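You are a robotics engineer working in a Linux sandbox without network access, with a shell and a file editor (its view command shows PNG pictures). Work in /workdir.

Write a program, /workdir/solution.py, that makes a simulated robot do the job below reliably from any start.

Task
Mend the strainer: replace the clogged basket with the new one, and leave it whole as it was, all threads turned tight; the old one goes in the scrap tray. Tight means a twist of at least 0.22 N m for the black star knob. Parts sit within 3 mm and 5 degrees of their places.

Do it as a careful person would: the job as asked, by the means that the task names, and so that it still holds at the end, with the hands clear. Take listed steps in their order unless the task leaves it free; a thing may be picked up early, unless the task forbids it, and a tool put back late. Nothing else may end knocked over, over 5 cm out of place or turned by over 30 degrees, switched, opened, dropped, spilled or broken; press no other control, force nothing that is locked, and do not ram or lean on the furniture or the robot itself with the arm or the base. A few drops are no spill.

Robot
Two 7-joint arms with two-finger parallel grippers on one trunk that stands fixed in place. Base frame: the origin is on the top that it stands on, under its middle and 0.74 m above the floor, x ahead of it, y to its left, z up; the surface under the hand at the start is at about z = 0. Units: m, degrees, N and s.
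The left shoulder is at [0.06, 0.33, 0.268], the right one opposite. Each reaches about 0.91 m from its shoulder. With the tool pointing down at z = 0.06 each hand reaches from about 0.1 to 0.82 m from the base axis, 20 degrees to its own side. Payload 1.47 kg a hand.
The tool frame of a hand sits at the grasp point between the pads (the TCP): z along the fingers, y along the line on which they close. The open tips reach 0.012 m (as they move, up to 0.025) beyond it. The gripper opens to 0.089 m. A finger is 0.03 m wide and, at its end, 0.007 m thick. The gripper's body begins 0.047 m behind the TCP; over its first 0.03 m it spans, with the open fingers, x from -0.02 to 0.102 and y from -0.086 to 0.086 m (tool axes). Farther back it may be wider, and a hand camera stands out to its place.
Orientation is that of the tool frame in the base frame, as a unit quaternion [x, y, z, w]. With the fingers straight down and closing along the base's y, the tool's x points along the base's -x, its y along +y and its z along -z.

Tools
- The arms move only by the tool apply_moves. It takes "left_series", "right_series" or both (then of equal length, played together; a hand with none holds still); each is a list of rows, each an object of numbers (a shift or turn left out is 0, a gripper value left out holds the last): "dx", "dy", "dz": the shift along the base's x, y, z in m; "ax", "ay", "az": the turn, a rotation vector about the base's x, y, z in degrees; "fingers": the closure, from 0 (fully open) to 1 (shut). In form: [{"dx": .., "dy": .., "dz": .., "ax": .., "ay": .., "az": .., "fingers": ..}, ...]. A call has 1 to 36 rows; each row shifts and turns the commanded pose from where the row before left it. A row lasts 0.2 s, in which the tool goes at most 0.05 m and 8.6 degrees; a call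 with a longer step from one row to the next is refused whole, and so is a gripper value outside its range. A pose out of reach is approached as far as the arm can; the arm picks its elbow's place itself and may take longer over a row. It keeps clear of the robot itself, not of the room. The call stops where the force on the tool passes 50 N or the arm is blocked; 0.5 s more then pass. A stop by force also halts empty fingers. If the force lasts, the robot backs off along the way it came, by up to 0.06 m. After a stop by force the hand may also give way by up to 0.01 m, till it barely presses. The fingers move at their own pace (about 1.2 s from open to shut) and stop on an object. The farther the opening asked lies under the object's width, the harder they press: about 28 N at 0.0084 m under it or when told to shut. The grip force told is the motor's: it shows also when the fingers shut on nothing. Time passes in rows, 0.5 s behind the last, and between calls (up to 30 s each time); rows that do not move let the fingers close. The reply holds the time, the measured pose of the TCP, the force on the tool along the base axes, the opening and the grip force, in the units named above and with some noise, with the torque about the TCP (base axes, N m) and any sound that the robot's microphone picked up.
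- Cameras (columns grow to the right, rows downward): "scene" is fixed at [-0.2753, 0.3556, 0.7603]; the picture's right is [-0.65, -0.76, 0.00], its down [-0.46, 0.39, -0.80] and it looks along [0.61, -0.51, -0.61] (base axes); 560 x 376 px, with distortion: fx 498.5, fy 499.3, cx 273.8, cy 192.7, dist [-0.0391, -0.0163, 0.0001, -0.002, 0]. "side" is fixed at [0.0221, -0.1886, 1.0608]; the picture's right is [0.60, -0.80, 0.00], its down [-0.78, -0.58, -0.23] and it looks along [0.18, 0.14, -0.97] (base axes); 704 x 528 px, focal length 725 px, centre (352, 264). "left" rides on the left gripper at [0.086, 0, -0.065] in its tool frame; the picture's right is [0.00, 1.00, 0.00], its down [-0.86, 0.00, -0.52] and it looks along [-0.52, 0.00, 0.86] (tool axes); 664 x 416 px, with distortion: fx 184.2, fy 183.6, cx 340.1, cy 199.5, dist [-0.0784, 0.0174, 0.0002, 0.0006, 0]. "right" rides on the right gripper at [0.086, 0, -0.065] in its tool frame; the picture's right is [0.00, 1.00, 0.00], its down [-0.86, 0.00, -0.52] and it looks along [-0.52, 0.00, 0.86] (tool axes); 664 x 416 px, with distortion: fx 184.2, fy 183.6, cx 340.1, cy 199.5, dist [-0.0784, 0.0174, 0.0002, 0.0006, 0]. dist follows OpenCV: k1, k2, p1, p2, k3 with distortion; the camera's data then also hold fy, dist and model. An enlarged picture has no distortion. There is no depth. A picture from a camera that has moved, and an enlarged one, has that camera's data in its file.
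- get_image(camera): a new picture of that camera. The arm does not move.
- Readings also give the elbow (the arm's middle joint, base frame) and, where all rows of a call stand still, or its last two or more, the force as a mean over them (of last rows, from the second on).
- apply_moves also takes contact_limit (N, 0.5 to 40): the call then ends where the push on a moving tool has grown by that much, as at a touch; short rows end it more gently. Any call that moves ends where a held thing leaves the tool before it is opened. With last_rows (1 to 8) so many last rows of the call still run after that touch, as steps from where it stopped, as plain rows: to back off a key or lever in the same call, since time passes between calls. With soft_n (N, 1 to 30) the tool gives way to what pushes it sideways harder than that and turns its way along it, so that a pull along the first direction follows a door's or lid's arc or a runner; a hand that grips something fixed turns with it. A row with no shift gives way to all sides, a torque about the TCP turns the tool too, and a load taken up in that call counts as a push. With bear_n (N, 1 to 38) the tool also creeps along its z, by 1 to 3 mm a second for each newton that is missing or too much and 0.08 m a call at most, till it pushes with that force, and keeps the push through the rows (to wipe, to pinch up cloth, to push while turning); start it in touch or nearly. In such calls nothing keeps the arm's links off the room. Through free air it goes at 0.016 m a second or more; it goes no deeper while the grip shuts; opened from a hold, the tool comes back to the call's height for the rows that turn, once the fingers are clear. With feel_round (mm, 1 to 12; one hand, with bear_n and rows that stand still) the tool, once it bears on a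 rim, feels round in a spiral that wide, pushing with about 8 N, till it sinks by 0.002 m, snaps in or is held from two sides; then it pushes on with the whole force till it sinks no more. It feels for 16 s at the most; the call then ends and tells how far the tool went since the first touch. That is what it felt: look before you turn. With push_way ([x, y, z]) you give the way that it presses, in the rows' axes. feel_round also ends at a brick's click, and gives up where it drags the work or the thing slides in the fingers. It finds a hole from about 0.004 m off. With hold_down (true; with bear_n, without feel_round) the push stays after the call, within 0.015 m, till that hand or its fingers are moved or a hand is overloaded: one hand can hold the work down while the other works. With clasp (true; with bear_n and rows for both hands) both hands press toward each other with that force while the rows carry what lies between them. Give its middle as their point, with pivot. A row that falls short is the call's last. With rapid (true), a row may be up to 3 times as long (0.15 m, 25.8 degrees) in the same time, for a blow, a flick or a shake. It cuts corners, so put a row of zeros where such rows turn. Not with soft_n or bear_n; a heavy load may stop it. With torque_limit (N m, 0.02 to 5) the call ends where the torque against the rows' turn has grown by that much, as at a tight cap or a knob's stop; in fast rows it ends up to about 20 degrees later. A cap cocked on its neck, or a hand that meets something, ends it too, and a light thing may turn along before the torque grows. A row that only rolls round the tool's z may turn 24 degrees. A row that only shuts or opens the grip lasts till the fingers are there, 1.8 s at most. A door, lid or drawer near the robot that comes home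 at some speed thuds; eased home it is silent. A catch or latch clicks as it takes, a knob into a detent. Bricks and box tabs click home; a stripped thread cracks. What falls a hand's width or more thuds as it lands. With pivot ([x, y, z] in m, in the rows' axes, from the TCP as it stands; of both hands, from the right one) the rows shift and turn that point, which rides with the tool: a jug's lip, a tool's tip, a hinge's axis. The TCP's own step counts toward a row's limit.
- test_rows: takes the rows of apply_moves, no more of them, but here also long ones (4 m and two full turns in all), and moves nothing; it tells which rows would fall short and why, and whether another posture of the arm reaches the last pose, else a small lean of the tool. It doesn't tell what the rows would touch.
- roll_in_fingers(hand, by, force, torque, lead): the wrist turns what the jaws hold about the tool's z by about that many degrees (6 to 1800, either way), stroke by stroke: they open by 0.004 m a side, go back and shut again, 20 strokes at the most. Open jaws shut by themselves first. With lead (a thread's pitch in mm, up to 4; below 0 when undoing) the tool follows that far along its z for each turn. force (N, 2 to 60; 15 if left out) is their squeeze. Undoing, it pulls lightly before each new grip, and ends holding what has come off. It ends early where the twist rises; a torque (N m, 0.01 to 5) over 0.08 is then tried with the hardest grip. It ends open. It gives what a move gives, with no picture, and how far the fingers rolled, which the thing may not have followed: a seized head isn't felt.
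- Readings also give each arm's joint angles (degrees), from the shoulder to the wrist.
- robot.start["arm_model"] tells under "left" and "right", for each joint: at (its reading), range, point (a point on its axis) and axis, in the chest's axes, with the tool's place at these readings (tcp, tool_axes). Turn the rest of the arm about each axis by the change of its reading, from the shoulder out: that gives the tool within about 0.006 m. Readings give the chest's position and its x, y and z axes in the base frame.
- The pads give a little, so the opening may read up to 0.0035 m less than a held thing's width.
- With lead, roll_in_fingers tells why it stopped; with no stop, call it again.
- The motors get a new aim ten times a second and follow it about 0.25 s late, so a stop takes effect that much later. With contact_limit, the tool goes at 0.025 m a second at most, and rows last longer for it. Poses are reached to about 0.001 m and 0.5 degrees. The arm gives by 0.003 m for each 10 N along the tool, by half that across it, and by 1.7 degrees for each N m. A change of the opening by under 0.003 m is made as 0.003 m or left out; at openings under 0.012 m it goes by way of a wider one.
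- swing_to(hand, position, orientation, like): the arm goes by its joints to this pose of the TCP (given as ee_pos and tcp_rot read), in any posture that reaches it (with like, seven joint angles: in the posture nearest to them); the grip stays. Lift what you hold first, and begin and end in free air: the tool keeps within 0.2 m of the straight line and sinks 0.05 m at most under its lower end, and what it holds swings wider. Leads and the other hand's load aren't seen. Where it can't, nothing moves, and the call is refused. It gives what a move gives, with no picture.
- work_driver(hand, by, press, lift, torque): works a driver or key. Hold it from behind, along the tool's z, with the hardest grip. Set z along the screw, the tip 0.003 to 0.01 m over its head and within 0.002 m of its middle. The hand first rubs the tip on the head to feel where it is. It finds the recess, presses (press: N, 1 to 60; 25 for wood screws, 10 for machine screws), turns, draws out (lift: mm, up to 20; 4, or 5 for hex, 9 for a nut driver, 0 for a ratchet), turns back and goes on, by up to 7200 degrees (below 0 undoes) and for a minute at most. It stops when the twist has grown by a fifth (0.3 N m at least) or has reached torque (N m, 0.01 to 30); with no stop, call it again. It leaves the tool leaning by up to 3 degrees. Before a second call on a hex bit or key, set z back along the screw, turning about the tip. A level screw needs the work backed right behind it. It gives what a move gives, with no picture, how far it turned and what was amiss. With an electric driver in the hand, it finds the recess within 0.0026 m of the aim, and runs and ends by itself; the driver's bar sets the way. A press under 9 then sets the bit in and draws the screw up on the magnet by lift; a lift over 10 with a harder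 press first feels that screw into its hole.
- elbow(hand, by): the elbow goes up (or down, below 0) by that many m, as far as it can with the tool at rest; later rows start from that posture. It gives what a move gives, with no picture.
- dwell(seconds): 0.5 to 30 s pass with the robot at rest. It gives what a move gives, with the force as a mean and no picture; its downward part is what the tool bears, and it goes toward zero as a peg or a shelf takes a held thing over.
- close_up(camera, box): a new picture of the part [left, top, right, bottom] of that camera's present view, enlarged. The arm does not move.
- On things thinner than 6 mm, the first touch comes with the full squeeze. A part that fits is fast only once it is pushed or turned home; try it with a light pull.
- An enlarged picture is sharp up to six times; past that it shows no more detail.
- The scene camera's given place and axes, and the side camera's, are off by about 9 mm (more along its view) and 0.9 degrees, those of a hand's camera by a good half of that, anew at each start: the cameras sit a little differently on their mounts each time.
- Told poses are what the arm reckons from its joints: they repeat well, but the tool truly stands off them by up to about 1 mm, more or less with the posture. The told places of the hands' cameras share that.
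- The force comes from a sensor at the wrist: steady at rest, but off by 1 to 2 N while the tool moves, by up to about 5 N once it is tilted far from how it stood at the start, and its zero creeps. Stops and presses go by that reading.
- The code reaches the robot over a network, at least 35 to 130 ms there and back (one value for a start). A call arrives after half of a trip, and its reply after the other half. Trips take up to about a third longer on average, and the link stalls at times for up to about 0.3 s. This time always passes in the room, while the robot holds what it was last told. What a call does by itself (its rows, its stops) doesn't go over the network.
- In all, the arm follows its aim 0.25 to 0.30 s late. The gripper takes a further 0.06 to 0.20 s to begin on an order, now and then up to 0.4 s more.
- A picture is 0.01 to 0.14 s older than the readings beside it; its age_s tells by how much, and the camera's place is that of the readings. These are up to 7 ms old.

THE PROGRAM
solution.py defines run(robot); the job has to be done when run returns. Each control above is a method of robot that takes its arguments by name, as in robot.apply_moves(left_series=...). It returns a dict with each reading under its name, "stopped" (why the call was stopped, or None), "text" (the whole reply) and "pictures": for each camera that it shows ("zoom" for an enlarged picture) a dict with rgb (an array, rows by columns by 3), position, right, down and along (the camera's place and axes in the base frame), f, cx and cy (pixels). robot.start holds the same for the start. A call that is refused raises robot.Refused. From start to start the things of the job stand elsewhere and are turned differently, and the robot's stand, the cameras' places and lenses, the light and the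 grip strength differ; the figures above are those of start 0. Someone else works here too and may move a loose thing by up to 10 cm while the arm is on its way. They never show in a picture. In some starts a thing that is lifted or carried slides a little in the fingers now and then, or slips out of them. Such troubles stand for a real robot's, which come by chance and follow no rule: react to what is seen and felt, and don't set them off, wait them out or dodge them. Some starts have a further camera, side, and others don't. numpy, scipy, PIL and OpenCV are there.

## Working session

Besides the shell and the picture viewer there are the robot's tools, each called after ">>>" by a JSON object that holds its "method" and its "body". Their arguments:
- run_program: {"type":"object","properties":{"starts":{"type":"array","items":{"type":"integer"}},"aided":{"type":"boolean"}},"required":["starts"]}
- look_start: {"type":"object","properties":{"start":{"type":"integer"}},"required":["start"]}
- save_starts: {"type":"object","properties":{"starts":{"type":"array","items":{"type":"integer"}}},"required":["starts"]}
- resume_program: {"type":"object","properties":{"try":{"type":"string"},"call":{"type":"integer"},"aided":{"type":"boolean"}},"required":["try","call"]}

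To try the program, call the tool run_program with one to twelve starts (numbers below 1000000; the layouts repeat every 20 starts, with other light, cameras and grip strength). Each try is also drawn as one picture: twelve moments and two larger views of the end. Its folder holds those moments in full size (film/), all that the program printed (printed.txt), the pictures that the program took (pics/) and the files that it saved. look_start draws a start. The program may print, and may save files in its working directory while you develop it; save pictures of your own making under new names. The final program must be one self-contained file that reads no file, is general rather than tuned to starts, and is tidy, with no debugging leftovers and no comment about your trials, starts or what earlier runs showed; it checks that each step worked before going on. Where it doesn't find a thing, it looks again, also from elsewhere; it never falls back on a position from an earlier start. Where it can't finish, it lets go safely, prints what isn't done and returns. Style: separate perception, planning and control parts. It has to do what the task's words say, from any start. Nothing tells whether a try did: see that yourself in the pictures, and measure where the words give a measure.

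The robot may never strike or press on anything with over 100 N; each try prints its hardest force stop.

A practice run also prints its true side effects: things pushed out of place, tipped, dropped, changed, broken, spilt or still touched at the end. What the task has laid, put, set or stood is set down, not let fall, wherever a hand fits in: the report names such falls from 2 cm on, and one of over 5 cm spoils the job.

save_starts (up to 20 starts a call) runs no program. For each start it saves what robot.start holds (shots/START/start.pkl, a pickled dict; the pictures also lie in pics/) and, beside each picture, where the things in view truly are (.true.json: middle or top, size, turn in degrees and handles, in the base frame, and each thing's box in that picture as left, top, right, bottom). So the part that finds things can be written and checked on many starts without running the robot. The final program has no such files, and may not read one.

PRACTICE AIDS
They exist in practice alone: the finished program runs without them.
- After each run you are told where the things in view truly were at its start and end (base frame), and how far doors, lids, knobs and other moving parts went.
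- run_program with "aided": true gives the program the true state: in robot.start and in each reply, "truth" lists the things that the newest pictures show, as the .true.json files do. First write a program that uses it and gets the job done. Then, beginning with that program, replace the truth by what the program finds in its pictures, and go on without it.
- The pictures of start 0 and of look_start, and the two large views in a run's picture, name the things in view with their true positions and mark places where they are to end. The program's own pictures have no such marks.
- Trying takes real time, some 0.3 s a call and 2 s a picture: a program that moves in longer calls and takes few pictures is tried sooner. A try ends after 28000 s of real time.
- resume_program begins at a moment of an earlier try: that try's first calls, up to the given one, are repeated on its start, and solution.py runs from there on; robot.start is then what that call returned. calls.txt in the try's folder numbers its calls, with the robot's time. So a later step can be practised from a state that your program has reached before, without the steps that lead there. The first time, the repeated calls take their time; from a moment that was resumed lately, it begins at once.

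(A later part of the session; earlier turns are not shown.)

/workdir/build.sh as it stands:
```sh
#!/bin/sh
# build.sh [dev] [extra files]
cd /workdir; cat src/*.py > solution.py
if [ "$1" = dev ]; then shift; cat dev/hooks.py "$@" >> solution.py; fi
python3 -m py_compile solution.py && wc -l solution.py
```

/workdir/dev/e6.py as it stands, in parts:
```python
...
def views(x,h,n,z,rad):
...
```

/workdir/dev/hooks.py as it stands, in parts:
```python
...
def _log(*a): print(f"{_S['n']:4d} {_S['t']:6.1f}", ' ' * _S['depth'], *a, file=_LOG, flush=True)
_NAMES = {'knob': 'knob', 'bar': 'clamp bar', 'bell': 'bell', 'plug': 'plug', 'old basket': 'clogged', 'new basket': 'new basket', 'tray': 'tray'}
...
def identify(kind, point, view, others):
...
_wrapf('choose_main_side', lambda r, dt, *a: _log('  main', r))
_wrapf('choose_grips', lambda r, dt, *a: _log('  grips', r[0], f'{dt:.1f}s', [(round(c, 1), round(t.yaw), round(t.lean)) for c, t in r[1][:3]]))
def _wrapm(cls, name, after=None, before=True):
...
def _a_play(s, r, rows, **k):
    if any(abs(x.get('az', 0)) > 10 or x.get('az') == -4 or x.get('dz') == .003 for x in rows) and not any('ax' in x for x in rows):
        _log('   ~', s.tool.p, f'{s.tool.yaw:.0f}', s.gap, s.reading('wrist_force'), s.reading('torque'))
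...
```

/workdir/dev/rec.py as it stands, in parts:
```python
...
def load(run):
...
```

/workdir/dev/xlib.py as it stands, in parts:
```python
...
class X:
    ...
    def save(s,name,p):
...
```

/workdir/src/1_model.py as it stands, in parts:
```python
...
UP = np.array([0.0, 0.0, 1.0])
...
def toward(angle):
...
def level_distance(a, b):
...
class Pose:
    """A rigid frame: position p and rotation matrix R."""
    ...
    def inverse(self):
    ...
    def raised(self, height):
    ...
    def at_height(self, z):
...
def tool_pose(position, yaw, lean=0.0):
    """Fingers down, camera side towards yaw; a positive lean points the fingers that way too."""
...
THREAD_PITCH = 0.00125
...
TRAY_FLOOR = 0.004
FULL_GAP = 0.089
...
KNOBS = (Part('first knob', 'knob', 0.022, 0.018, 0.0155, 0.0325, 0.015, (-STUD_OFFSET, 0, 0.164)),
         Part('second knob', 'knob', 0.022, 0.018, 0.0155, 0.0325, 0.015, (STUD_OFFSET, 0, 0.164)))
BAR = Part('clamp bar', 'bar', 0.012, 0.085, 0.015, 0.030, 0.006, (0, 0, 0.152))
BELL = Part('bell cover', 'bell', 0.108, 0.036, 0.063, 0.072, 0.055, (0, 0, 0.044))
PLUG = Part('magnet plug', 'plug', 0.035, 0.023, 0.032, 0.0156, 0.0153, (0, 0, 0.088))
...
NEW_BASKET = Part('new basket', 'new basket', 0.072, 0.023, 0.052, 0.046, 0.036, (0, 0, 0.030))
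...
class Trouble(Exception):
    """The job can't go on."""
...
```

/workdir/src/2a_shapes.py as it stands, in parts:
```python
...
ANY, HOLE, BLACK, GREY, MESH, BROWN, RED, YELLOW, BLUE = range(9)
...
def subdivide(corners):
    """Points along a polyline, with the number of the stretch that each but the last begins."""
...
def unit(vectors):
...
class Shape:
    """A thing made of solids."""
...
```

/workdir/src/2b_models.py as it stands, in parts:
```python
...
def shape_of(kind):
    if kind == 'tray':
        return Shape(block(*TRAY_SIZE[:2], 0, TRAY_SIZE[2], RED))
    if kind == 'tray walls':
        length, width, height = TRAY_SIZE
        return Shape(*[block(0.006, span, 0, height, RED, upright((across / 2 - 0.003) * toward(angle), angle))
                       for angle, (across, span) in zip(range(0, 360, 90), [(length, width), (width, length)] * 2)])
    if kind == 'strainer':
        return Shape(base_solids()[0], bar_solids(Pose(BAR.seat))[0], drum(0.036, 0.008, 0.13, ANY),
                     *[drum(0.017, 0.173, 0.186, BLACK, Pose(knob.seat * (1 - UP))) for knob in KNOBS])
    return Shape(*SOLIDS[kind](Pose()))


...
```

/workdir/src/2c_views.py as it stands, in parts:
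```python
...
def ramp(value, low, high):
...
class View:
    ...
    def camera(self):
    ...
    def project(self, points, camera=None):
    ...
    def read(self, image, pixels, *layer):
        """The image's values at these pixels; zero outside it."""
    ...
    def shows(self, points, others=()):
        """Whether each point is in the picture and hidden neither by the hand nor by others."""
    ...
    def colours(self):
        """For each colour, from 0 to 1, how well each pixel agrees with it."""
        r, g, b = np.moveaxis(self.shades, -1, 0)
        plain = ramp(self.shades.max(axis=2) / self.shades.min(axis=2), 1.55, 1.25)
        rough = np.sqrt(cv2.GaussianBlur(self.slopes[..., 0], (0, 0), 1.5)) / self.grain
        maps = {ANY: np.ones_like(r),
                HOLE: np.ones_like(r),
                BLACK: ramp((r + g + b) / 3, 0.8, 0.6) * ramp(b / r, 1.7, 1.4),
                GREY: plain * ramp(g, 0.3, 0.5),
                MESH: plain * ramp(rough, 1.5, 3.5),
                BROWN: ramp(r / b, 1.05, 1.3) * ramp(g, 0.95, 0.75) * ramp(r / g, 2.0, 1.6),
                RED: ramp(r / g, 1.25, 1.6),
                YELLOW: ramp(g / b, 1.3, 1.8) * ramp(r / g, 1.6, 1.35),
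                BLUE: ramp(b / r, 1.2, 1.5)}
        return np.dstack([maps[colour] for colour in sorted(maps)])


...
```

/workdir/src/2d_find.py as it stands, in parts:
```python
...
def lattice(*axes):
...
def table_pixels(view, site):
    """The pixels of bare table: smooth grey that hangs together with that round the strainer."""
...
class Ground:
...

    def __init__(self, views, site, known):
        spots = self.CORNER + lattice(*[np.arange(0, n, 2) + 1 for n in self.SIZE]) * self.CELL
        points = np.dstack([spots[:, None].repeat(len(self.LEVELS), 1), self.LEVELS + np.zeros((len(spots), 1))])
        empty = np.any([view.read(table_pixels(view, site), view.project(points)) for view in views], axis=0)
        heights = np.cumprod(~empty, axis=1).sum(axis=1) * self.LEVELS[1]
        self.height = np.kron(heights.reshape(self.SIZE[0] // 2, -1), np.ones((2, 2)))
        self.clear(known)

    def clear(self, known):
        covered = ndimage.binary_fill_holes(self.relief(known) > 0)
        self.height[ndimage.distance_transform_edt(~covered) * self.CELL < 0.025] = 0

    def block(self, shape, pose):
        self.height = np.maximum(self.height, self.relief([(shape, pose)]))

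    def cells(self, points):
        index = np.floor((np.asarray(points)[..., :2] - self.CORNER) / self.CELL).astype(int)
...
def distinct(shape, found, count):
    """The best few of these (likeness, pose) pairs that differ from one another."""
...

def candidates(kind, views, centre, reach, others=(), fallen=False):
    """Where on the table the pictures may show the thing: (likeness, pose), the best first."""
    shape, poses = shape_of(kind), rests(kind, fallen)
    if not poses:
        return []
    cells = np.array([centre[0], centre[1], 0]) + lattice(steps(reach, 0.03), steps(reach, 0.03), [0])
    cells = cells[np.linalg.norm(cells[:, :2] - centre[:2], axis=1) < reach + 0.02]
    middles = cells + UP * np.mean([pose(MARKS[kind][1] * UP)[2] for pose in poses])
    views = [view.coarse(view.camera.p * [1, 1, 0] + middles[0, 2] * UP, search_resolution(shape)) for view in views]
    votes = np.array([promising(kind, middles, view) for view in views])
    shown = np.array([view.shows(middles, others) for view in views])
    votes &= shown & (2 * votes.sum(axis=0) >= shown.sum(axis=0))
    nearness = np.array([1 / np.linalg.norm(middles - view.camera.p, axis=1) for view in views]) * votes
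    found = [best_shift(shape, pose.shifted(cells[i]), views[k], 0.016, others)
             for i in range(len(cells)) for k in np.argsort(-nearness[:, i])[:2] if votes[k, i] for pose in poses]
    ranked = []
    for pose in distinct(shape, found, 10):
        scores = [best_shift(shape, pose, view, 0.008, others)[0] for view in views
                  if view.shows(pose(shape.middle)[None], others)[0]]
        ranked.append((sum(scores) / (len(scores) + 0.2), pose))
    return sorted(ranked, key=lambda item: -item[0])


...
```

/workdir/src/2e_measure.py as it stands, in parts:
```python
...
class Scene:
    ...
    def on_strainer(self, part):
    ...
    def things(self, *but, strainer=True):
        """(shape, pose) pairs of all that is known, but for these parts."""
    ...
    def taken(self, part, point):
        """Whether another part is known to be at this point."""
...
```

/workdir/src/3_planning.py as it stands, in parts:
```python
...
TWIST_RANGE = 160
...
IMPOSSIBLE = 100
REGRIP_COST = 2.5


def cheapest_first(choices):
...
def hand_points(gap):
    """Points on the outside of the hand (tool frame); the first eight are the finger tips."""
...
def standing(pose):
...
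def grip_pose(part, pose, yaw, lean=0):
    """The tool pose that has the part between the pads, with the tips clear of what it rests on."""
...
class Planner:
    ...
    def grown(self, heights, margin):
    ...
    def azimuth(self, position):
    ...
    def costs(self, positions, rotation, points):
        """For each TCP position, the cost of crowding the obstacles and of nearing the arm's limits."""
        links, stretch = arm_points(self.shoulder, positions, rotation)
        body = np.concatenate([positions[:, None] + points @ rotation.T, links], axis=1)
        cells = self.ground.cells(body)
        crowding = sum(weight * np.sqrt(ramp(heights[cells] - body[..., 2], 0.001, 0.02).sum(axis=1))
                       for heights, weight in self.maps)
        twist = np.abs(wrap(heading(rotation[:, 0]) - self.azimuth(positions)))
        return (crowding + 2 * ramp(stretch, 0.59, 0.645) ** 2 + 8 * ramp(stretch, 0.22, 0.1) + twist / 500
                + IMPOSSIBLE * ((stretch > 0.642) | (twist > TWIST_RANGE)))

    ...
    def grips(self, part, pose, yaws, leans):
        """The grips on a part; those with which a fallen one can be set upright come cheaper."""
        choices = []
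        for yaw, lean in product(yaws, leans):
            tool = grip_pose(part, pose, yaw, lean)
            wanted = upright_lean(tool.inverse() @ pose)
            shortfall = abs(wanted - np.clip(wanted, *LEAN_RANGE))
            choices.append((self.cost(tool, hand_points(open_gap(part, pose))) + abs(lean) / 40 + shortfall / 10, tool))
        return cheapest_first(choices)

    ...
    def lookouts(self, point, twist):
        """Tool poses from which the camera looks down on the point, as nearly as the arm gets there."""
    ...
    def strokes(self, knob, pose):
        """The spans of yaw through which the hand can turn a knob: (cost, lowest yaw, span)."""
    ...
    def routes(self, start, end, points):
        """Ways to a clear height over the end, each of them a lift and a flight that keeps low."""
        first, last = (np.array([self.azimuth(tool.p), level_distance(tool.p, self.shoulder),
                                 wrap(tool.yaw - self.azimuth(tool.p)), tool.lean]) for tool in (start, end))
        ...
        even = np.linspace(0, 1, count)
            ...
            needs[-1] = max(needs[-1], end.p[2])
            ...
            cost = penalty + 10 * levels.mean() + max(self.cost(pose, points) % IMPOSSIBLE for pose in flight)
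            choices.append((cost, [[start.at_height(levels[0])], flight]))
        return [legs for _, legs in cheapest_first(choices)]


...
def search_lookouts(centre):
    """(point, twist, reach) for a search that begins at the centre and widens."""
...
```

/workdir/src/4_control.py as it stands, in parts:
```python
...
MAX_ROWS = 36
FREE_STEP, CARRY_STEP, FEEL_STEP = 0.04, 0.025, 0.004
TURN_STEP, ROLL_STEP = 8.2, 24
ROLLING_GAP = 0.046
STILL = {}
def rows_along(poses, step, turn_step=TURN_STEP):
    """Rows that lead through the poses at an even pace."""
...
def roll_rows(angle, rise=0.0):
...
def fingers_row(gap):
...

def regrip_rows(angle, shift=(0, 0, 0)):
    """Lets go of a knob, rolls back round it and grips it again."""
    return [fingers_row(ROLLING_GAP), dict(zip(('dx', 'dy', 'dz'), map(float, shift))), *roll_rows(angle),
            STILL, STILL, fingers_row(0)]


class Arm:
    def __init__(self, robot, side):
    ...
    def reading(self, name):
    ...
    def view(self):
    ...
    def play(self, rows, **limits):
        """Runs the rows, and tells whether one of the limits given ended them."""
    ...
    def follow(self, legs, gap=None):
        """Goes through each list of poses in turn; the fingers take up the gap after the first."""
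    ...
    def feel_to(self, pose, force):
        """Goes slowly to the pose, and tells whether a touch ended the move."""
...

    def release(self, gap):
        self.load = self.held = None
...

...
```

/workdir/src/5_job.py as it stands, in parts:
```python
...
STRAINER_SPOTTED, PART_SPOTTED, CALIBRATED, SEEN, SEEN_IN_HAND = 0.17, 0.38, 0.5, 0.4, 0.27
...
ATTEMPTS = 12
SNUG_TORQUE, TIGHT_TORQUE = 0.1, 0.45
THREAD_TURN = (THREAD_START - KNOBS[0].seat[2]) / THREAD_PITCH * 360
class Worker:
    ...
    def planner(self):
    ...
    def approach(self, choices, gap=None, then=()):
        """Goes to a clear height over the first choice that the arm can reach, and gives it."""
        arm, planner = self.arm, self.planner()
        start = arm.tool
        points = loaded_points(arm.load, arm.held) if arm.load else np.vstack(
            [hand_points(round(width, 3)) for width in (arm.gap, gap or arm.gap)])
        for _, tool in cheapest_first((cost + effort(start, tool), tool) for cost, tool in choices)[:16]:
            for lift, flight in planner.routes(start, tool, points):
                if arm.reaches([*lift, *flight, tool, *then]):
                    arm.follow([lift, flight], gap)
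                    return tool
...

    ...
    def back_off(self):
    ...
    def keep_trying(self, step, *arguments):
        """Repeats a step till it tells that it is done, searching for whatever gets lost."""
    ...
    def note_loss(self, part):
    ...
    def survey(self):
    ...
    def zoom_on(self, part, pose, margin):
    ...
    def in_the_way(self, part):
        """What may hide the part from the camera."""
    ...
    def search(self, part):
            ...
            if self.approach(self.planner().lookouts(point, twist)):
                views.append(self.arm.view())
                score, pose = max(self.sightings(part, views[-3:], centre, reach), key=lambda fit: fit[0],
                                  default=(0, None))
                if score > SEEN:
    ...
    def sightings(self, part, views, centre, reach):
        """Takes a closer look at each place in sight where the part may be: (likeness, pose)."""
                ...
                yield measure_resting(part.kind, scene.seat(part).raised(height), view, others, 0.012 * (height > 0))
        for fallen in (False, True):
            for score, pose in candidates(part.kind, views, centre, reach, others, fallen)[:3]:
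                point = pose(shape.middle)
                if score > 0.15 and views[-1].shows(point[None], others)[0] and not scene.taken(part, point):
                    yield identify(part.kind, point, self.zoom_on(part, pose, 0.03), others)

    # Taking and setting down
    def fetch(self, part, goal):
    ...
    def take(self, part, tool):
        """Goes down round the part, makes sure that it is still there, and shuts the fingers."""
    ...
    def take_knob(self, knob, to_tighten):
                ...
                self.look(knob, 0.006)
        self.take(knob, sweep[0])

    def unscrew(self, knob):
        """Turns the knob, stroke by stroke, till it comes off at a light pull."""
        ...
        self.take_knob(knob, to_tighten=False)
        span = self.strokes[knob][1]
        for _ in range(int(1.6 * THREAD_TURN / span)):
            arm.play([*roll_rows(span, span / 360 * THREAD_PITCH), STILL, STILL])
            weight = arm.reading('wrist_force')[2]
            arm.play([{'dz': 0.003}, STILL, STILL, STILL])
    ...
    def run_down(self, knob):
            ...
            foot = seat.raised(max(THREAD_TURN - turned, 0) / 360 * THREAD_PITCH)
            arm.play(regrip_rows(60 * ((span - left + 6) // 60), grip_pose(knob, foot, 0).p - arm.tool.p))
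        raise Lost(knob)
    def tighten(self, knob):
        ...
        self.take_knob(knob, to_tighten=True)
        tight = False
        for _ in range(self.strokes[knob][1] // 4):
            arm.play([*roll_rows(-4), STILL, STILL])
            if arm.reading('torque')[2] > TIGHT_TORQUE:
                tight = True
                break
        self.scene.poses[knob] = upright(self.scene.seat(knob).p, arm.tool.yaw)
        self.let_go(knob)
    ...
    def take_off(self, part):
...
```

View /workdir/v/t.png

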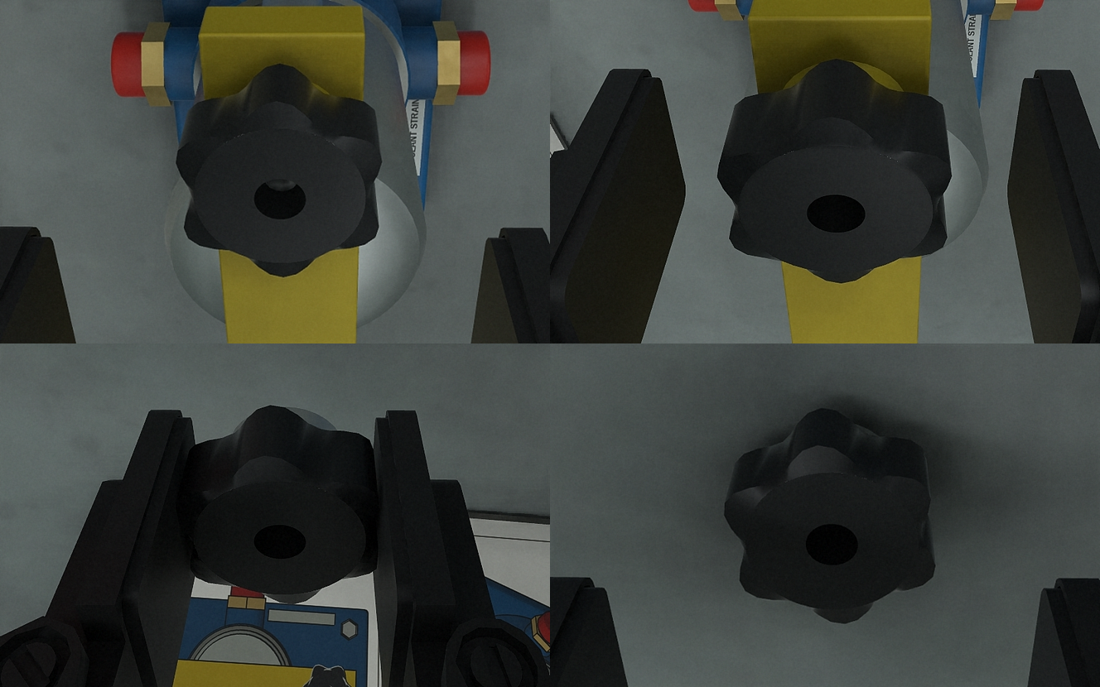

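```bash
cd /workdir && python3 - <<'E'
import pickle,glob
d=pickle.load(open('runs/014_start3/m_513_id.pkl','rb'))
for t in d['truth']:
    if 'bell' in t['name'] or 'knob' in t['name']: print(t)
from PIL import Image
import json
calls=open('runs/014_start3/calls.txt').read().split('\n')
fs=sorted(glob.glob('runs/014_start3/pics/*_right.png'))
print([f[-14:] for f in fs][:12])
ims=[Image.open(f).convert('RGB') for f in fs[5:8]]
d=pickle.load(open('runs/014_start5/m_236_rest.pkl','rb'))
ims.append(Image.fromarray(d['pic']['rgb']))
w,h=664,416
M=Image.new('RGB',(2*w,2*h))
for i,im in enumerate(ims): M.paste(im.resize((w,h)),((i%2)*w,(i//2)*h))
M.save('v/t.png')
E
cat dev/eng.py | head -40
```

```text
{'name': 'bell cover', 'centre': [0.291, 0.167, 0.036], 'size': [0.072, 0.072, 0.108], 'yaw': -137.0, 'tilt': 90, 'foot_top_z': [-0.006, 0.078]}
{'name': 'black star knob', 'centre': [0.159, 0.09, 0.011], 'size': [0.035, 0.035, 0.022], 'yaw': 166.0, 'tilt': 0, 'foot_top_z': [0.0, 0.022]}
{'name': 'black star knob', 'centre': [0.256, 0.125, 0.011], 'size': [0.035, 0.035, 0.022], 'yaw': 110.0, 'tilt': 0, 'foot_top_z': [0.0, 0.022]}
['/000_right.png', '/005_right.png', '/012_right.png', '/018_right.png', '/025_right.png', '/214_right.png', '/452_right.png', '/463_right.png', '/473_right.png', '/643_right.png', '/655_right.png', '/678_right.png']
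import sys,glob,time; sys.path.insert(0,'/workdir/dev')
exec(''.join(open(f).read() for f in sorted(glob.glob('/workdir/src/[12]*.py'))),globals())
from rec import *
np.set_printoptions(precision=4,suppress=True,linewidth=200)
def view(r,lens):
    return View(dict(r['pic'],rgb=rgb(r)),lens,Pose(r['pos'],Rotation.from_quat(r['quat']).as_matrix()),r['gap'])
def overlay(v,shape,pose,others=(),n=400,im=None,k=1):
    if im is None: im=cv2.resize(v.rgb.astype(np.uint8),None,fx=k,fy=k,interpolation=cv2.INTER_CUBIC)
    p,_=edge_samples(shape,pose,v,others,n)
    for u in v.project(pose(p)): cv2.circle(im,tuple(int(round(c)) for c in (u+0.5)*k-0.5),0 if k<2 else 1,(0,255,0),-1)
    return im
def tr(r,name,near=None):
    L=[t for t in r['truth'] if name in t['name'] and 'centre' in t]
    return min(L,key=lambda t:0 if near is None else np.linalg.norm(np.array(t['centre'])-near)) if L else None
RUNS=sorted(g.split('/')[-1] for g in glob.glob('/workdir/runs/012_*'))
def grid(*axes): return np.array(list(product(*axes)),float)
def calib(S,V,site,lens,spans=(.003,.002,.001,.001),free=(.003,.003,1e-6,1e-6,1e-6,1.)):
    a=np.arange(-.016,.0161,.002); sh=grid(a,a,a); A=[];b=[]
    for v in V:
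        c=v.coarse(site.p+UP*.1,.001); sc=likeness(S,site,c,sh,count=160); b.append(sh[sc.argmax()]); A.append(np.c_[np.eye(3)[:,:2],-v.camera.R])
    u=np.linalg.lstsq(np.vstack(A),np.hstack(b),rcond=None)[0]
    m=lens.mount@Pose(u[2:]); site=site.shifted([*u[:2],0])
    lens.mount=m
    u=fit_edges(S,V,lambda u,v:(nudged(site,u[6:]),nudged(v.told@m,u[:6])),np.array([.005]*3+[.6]*3+list(free)),spans,count=500)
    lens.mount=nudged(m,u[:6]); return nudged(site,u[6:])
def mstr(m): return np.r_[m.p*1000,turn_between(np.eye(3),m.R)].round(2)
```

View /workdir/v/t.png

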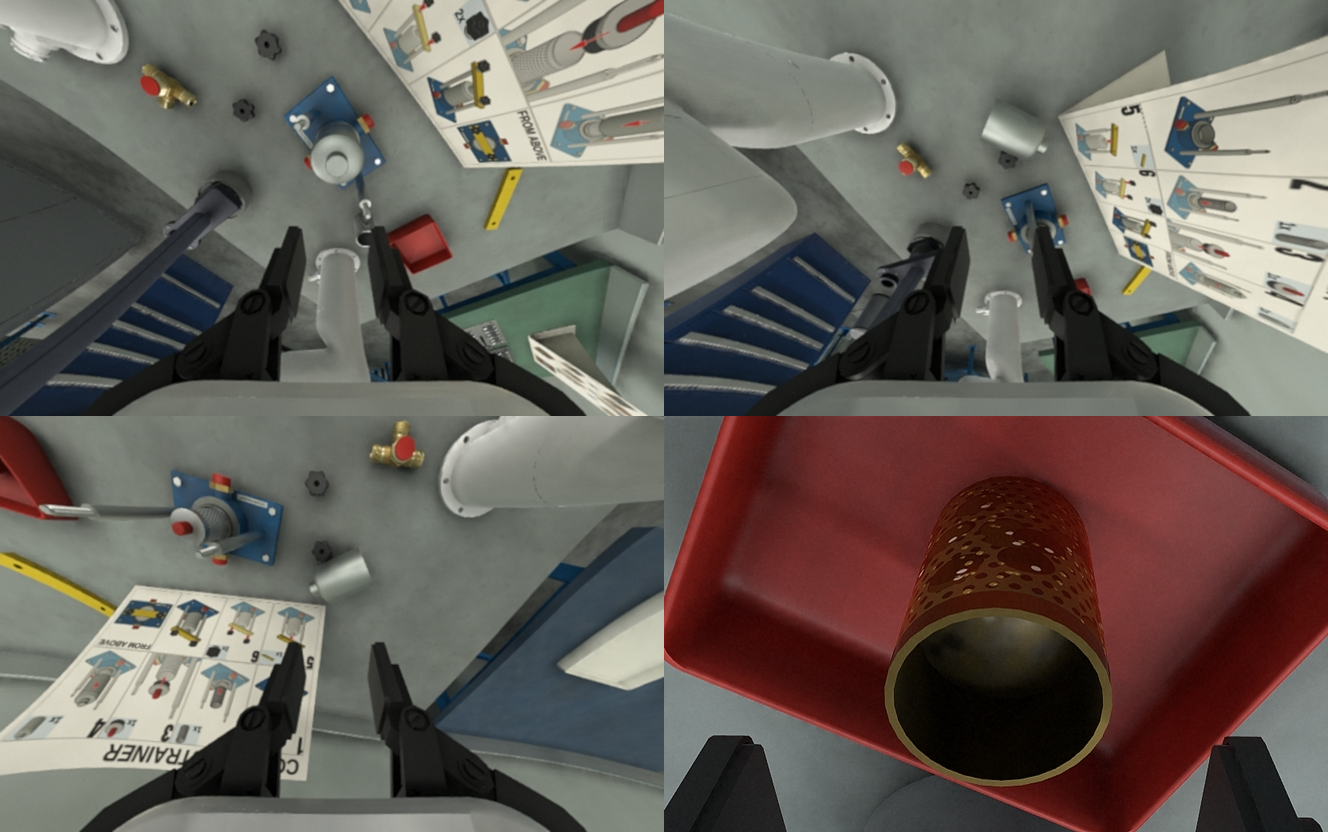

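```bash
cd /workdir
python3 - <<'E'
def sub(p, a, b, n=1):
    s=open(p).read(); assert s.count(a)>=1, (p,a); assert n==0 or s.count(a)==n, (p,a,s.count(a)); open(p,'w').write(s.replace(a,b))
sub('src/2c_views.py'," * ramp(g, 0.95, 0.75) * ramp(r / g, 2.0, 1.6),"," * ramp(g, 0.95, 0.75),")
sub('src/2b_models.py',"""        return Shape(*[block(0.006, span,""","""        return Shape(block(length, width, -0.001, TRAY_FLOOR, RED),
                     *[block(0.006, span,""")
sub('src/2d_find.py',"""    def __init__(self, views, site, known):
        spots = self.CORNER + lattice(*[np.arange(0, n, 2) + 1 for n in self.SIZE]) * self.CELL
        points = np.dstack([spots[:, None].repeat(len(self.LEVELS), 1), self.LEVELS + np.zeros((len(spots), 1))])
        empty = np.any([view.read(table_pixels(view, site), view.project(points)) for view in views], axis=0)
        heights = np.cumprod(~empty, axis=1).sum(axis=1) * self.LEVELS[1]
        self.height = np.kron(heights.reshape(self.SIZE[0] // 2, -1), np.ones((2, 2)))
        self.clear(known)
""","""    def __init__(self, views, site, known):
        self.height = np.full(self.SIZE, np.inf)
        self.carve(views, site)
        self.clear(known)

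    def carve(self, views, site):
        spots = self.CORNER + lattice(*[np.arange(0, n, 2) + 1 for n in self.SIZE]) * self.CELL
        points = np.dstack([spots[:, None].repeat(len(self.LEVELS), 1), self.LEVELS + np.zeros((len(spots), 1))])
        empty = np.any([view.read(table_pixels(view, site), view.project(points)) for view in views], axis=0)
        heights = np.cumprod(~empty, axis=1).sum(axis=1) * self.LEVELS[1]
        self.height = np.minimum(self.height, np.kron(heights.reshape(self.SIZE[0] // 2, -1), np.ones((2, 2))))

    def bare_near(self, points, distance):
        \"\"\"Whether bare table was seen within that distance of each point.\"\"\"
        return ndimage.distance_transform_edt(self.height > 0)[self.cells(points)] * self.CELL <= distance
""")
sub('src/2d_find.py',"""def candidates(kind, views, centre, reach, others=(), fallen=False):""","""def table_round(shape, pose, view, table, others):
    \"\"\"The share of bare table in what is seen closely round the thing, known things aside.\"\"\"
    points, eye = pose(shape.edges[:, :3]), view.camera.p
    behind = eye + (points - eye) * (eye[2] / np.maximum(eye[2] - points[:, 2:], 0.01))
    corners = behind[cv2.convexHull(behind[:, :2].astype(np.float32), returnPoints=False)[:, 0]]
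    outline = subdivide(np.vstack([corners, corners[:1]]))[0]
    ring = outline + 0.012 * unit(outline - outline.mean(axis=0))
    ring = ring[view.shows(ring, others)]
    return (view.read(table, view.project(ring)).sum() + 2) / (len(ring) + 2)


def candidates(kind, views, centre, reach, others=(), fallen=False, ground=None):""")
sub('src/2d_find.py',"""    middles = cells + UP""","""    if ground:
        cells = cells[ground.bare_near(cells, 0.02)]
    if not len(cells):
        return []
    middles = cells + UP""")
# planning
sub('src/3_planning.py',"""                + IMPOSSIBLE * ((stretch > 0.642) | (twist > TWIST_RANGE)))""","""                + IMPOSSIBLE * ((stretch > 0.642) | (twist > TWIST_RANGE) | (crowding > WORST_CROWDING)))""")
sub('src/3_planning.py',"REGRIP_COST = 2.5\n","REGRIP_COST = 2.5\nWORST_CROWDING = 14\n")
sub('src/3_planning.py',"""        choices = []
        for extra in (0, -30, 30):
            rotation = tool_pose(0 * UP, self.azimuth(point) + twist + extra).R
            total = self.costs(positions, rotation, hand_points(FULL_GAP)) + 25 * np.linalg.norm(offsets, axis=1)
""","""        unseen, points, choices = self.grown(self.ground.height, 0.02) > self.ground.LEVELS[-1], hand_points(FULL_GAP), []
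        for extra in (0, -30, 30):
            rotation = tool_pose(0 * UP, self.azimuth(point) + twist + extra).R
            over_unseen = unseen[self.ground.cells(positions[:, None] + points @ rotation.T)].any(axis=1)
            total = self.costs(positions, rotation, points) + 25 * np.linalg.norm(offsets, axis=1) + 8 * over_unseen
""")
sub('src/3_planning.py',"[[start.at_height(levels[0])], flight]))","[[start.at_height(levels[0])], [*flight, end.at_height(needs[-1])]]))")
# control
sub('src/4_control.py',"FREE_STEP, CARRY_STEP, FEEL_STEP = 0.04, 0.025, 0.004","FREE_STEP, CARRY_STEP, FEEL_STEP = 0.03, 0.02, 0.004")
sub('src/4_control.py','''def regrip_rows(angle, shift=(0, 0, 0)):
    """Lets go of a knob, rolls back round it and grips it again."""
    return [fingers_row(ROLLING_GAP), dict(zip(('dx', 'dy', 'dz'), map(float, shift))), *roll_rows(angle),
            STILL, STILL, fingers_row(0)]


''','')
sub('src/4_control.py','''    def release(self, gap):''','''    def regrip(self, angle, position):
        """Lets go of a knob, rolls back round it by the angle and grips it again at the position."""
        pose = tool_pose(position, self.tool.yaw + angle)
        self.play([fingers_row(ROLLING_GAP), *roll_rows(angle)])
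        self.play([*rows_along([self.tool, pose], FEEL_STEP), STILL, fingers_row(0)])

    def release(self, gap):''')
# job
sub('src/5_job.py',"""        span = self.strokes[knob][1]
        for _ in range(int(1.6 * THREAD_TURN / span)):
            arm.play([*roll_rows(span, span / 360 * THREAD_PITCH), STILL, STILL])
""","""        span, position = self.strokes[knob][1], arm.tool.p
        for _ in range(int(1.6 * THREAD_TURN / span)):
            position = position + span / 360 * THREAD_PITCH * UP
            arm.play([*roll_rows(span, span / 360 * THREAD_PITCH), STILL, STILL])
""")
sub('src/5_job.py',"""                start = arm.tool
                if not arm.feel_to(start.raised(0.006), 6):
                    arm.load, arm.held = knob, grip_pose(knob, Pose(), 0).inverse()
                    return
                arm.follow([[start]])
            arm.play([{'dz': -0.003}, STILL, *regrip_rows(-span)])
""","""                if not arm.feel_to(arm.tool.raised(0.006), 6):
                    arm.load, arm.held = knob, grip_pose(knob, Pose(), 0).inverse()
                    return
            arm.play([{'dz': -0.003}])
            arm.regrip(-span, position)
""")
sub('src/5_job.py',"""        span, position = self.strokes[knob][1], arm.tool.p
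""","""        span, position = self.strokes[knob][1], grip_pose(knob, self.scene.poses[knob], 0).p
""")
sub('src/5_job.py',"""            arm.play(regrip_rows(60 * ((span - left + 6) // 60), grip_pose(knob, foot, 0).p - arm.tool.p))""","""            arm.regrip(60 * ((span - left + 6) // 60), grip_pose(knob, foot, 0).p)""")
sub('src/5_job.py',"""        self.take(knob, sweep[0])
""","""        self.take(knob, sweep[0])
        scene.poses[knob] = pose
""")
sub('src/5_job.py',"""        tight = False
        for _ in range(self.strokes[knob][1] // 4):
            arm.play([*roll_rows(-4), STILL, STILL])
            if arm.reading('torque')[2] > TIGHT_TORQUE:
                tight = True
                break
""","""        left, twists, tight = self.strokes[knob][1], [0.0] * 8, False
        while left > 0 and not tight:
            step = 4 if max(twists[-3:]) > SNUG_TORQUE else 8
            arm.play([*roll_rows(-step), STILL, STILL])
            left -= step
            twists.append(arm.reading('torque')[2])
            tight = np.mean(twists[-3:]) > 1.6 * TIGHT_TORQUE or np.mean(twists[-8:]) > 1.2 * TIGHT_TORQUE
""")
sub('src/5_job.py',"SNUG_TORQUE, TIGHT_TORQUE = 0.1, 0.45","SNUG_TORQUE, TIGHT_TORQUE = 0.1, 0.22")
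sub('src/5_job.py',"""                views.append(self.arm.view())
                score""","""                views.append(self.arm.view())
                scene.ground.carve(views[-1:], scene.site)
                score""")
sub('src/5_job.py',"""        for fallen in (False, True):
            for score, pose in candidates(part.kind, views, centre, reach, others, fallen)[:3]:
                point = pose(shape.middle)
                if score > 0.15 and views[-1].shows(point[None], others)[0] and not scene.taken(part, point):
                    yield identify(part.kind, point, self.zoom_on(part, pose, 0.03), others)
""","""        apart = partial(table_round, shape, view=views[-1], table=table_pixels(views[-1], scene.site), others=others)
        found = [(score, pose) for fallen in (False, True)
                 for score, pose in candidates(part.kind, views, centre, reach, others, fallen, scene.ground)
                 if score > 0.15 and apart(pose) > 0.35 and views[-1].shows(pose(shape.middle)[None], others)[0]
                 and not scene.taken(part, pose(shape.middle))]
        for pose in distinct(shape, found, 4):
            score, pose = identify(part.kind, pose(shape.middle), self.zoom_on(part, pose, 0.03), others)
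            yield score * ramp(apart(pose), 0.3, 0.65), pose
""")
sub('dev/hooks.py',"x.get('az') == -4","x.get('az') in (-4, -8)")
sub('dev/hooks.py',"(round(c, 1), round(t.yaw)","(round(float(c), 1), round(t.yaw)")
E
cat > dev/sub.py <<'E'
def sub(p, a, b, n=1):
    p='/workdir/'+p; s=open(p).read(); assert s.count(a)>=1, (p,a); assert n==0 or s.count(a)==n, (p,a,s.count(a)); open(p,'w').write(s.replace(a,b))
E
cat >> dev/hooks.py <<'E'
def _vs(view):
    pic, lens, tool, gap = view.source
    return dict(pic=pic, mount=(lens.mount.p, lens.mount.R), table=lens.table_colour, tool=(tool.p, tool.R), gap=gap)
_sg = Worker.sightings
def _sightings(s, part, views, centre, reach):
    t = _time.process_time(); truth = _S['truth']; sc = s.scene
    _pickle.dump(dict(part=part.name, views=[_vs(v) for v in views], centre=centre, reach=reach, truth=truth, site=(sc.site.p, sc.site.R), ground=sc.ground.height.astype(np.float32),
        poses={p.name: (q.p, q.R) for p, q in sc.poses.items()}, load=s.arm.load and s.arm.load.name), open(f"s_{_S['n']}.pkl", 'wb'))
    r = list(_sg(s, part, views, centre, reach))
    _log('  sight', f'{_time.process_time() - t:.0f}s', [(round(float(a), 2), round(b.tilt)) for a, b in r], 'truth', [(t['centre'], t['tilt']) for t in truth if _NAMES[part.kind] in t['name'] and 'centre' in t])
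    return r
Worker.sightings = _sightings
E
cat > dev/dropper.py <<'E'
# dev: takes the strainer apart, then lets parts fall to try the recovery
class _Stand(TableGoal):
    def reached(self): return standing(self.scene.poses[self.part]) and not self.scene.on_strainer(self.part)
_search = Worker.search
def _checked_search(s, part):
    sc = s.scene; centre = sc.poses[part].p * (1 - UP); views = []
    for point, twist, reach in search_lookouts(centre)[:4]:
        if s.approach(s.planner().lookouts(point, twist)):
            views.append(s.arm.view()); sc.ground.carve(views[-1:], sc.site)
            L = [t for t in _S['truth'] if _NAMES[part.kind] in t['name'] and 'centre' in t and not sc.taken(part, np.array(t['centre']))]
            score, pose = max(s.sightings(part, views[-3:], centre, reach), key=lambda f: f[0], default=(0, None))
            if not L:
                _log('SEARCH', part.name, 'not in view', f'{score:.2f}'); continue
            c = np.array(L[0]['centre'])
            ok = pose is not None and np.linalg.norm(pose(part.height / 2 * UP) - c) < .008 and abs(pose.tilt - L[0]['tilt']) < 15
            _log('SEARCH', part.name, 'ok' if ok and score > SEEN else 'FALSE' if score > SEEN else 'missed', f'{score:.2f}', c, 'tilt', L[0]['tilt'], 'from', round(level_distance(c, centre), 3))
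            if not (ok and score > SEEN):
                if len(views) < 2: continue
                score, pose = identify(part.kind, c, s.zoom_on(part, Pose(c - part.height / 2 * UP), .04), s.in_the_way(part))
                if score < .3: continue
            sc.poses[part] = pose; sc.ground.clear(sc.things(s.arm.load)); return
    raise Trouble('gone')
Worker.search = _checked_search
def _run(robot):
    w = Worker(robot); rng = np.random.default_rng(int(robot.start['left_ee_pos'][0] * 1e5))
    w.survey()
    parts = [*KNOBS, BAR, BELL, PLUG]
    for p in parts: w.take_off(p)
    order = [PLUG, KNOBS[0], BELL, NEW_BASKET, BAR, KNOBS[1], PLUG, BELL, NEW_BASKET, KNOBS[0]]; gone = set()
    k = int(rng.integers(4))
    for p in order[k:] + order[:k]:
        if p in gone or _S['t'] > 1500: continue
        g = _Stand(w.scene, p, [w.main])
        def drop():
            if not w.arm.load: w.fetch(p, g)
            h = rng.uniform(.06, .16); d = toward(rng.uniform(0, 360)) * .02
            w.arm.follow([[w.arm.tool.raised(h)]])
            w.arm.load = None; w.arm.play([dict(fingers_row(w.arm.gap + .012), dz=.01, dx=d[0] / 4, dy=d[1] / 4)] + [dict(dz=.005, dx=d[0] / 2, dy=d[1] / 2)] * 2); w.arm.load = p
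            _log('DROP', p.name, round(h, 2)); w.note_loss(p); w.back_off(); return True
        try:
            w.keep_trying(drop); t0 = _S['t']; w.keep_trying(w.advance, p, g); _log('RECOVERED', p.name, round(_S['t'] - t0))
        except Trouble as e:
            _log('GAVE UP', p.name, e); gone.add(p); w.missing.clear()
            if w.arm.load: w.arm.release(.089)
E
./build.sh dev dev/dropper.py
```

```text
1916 solution.py
```

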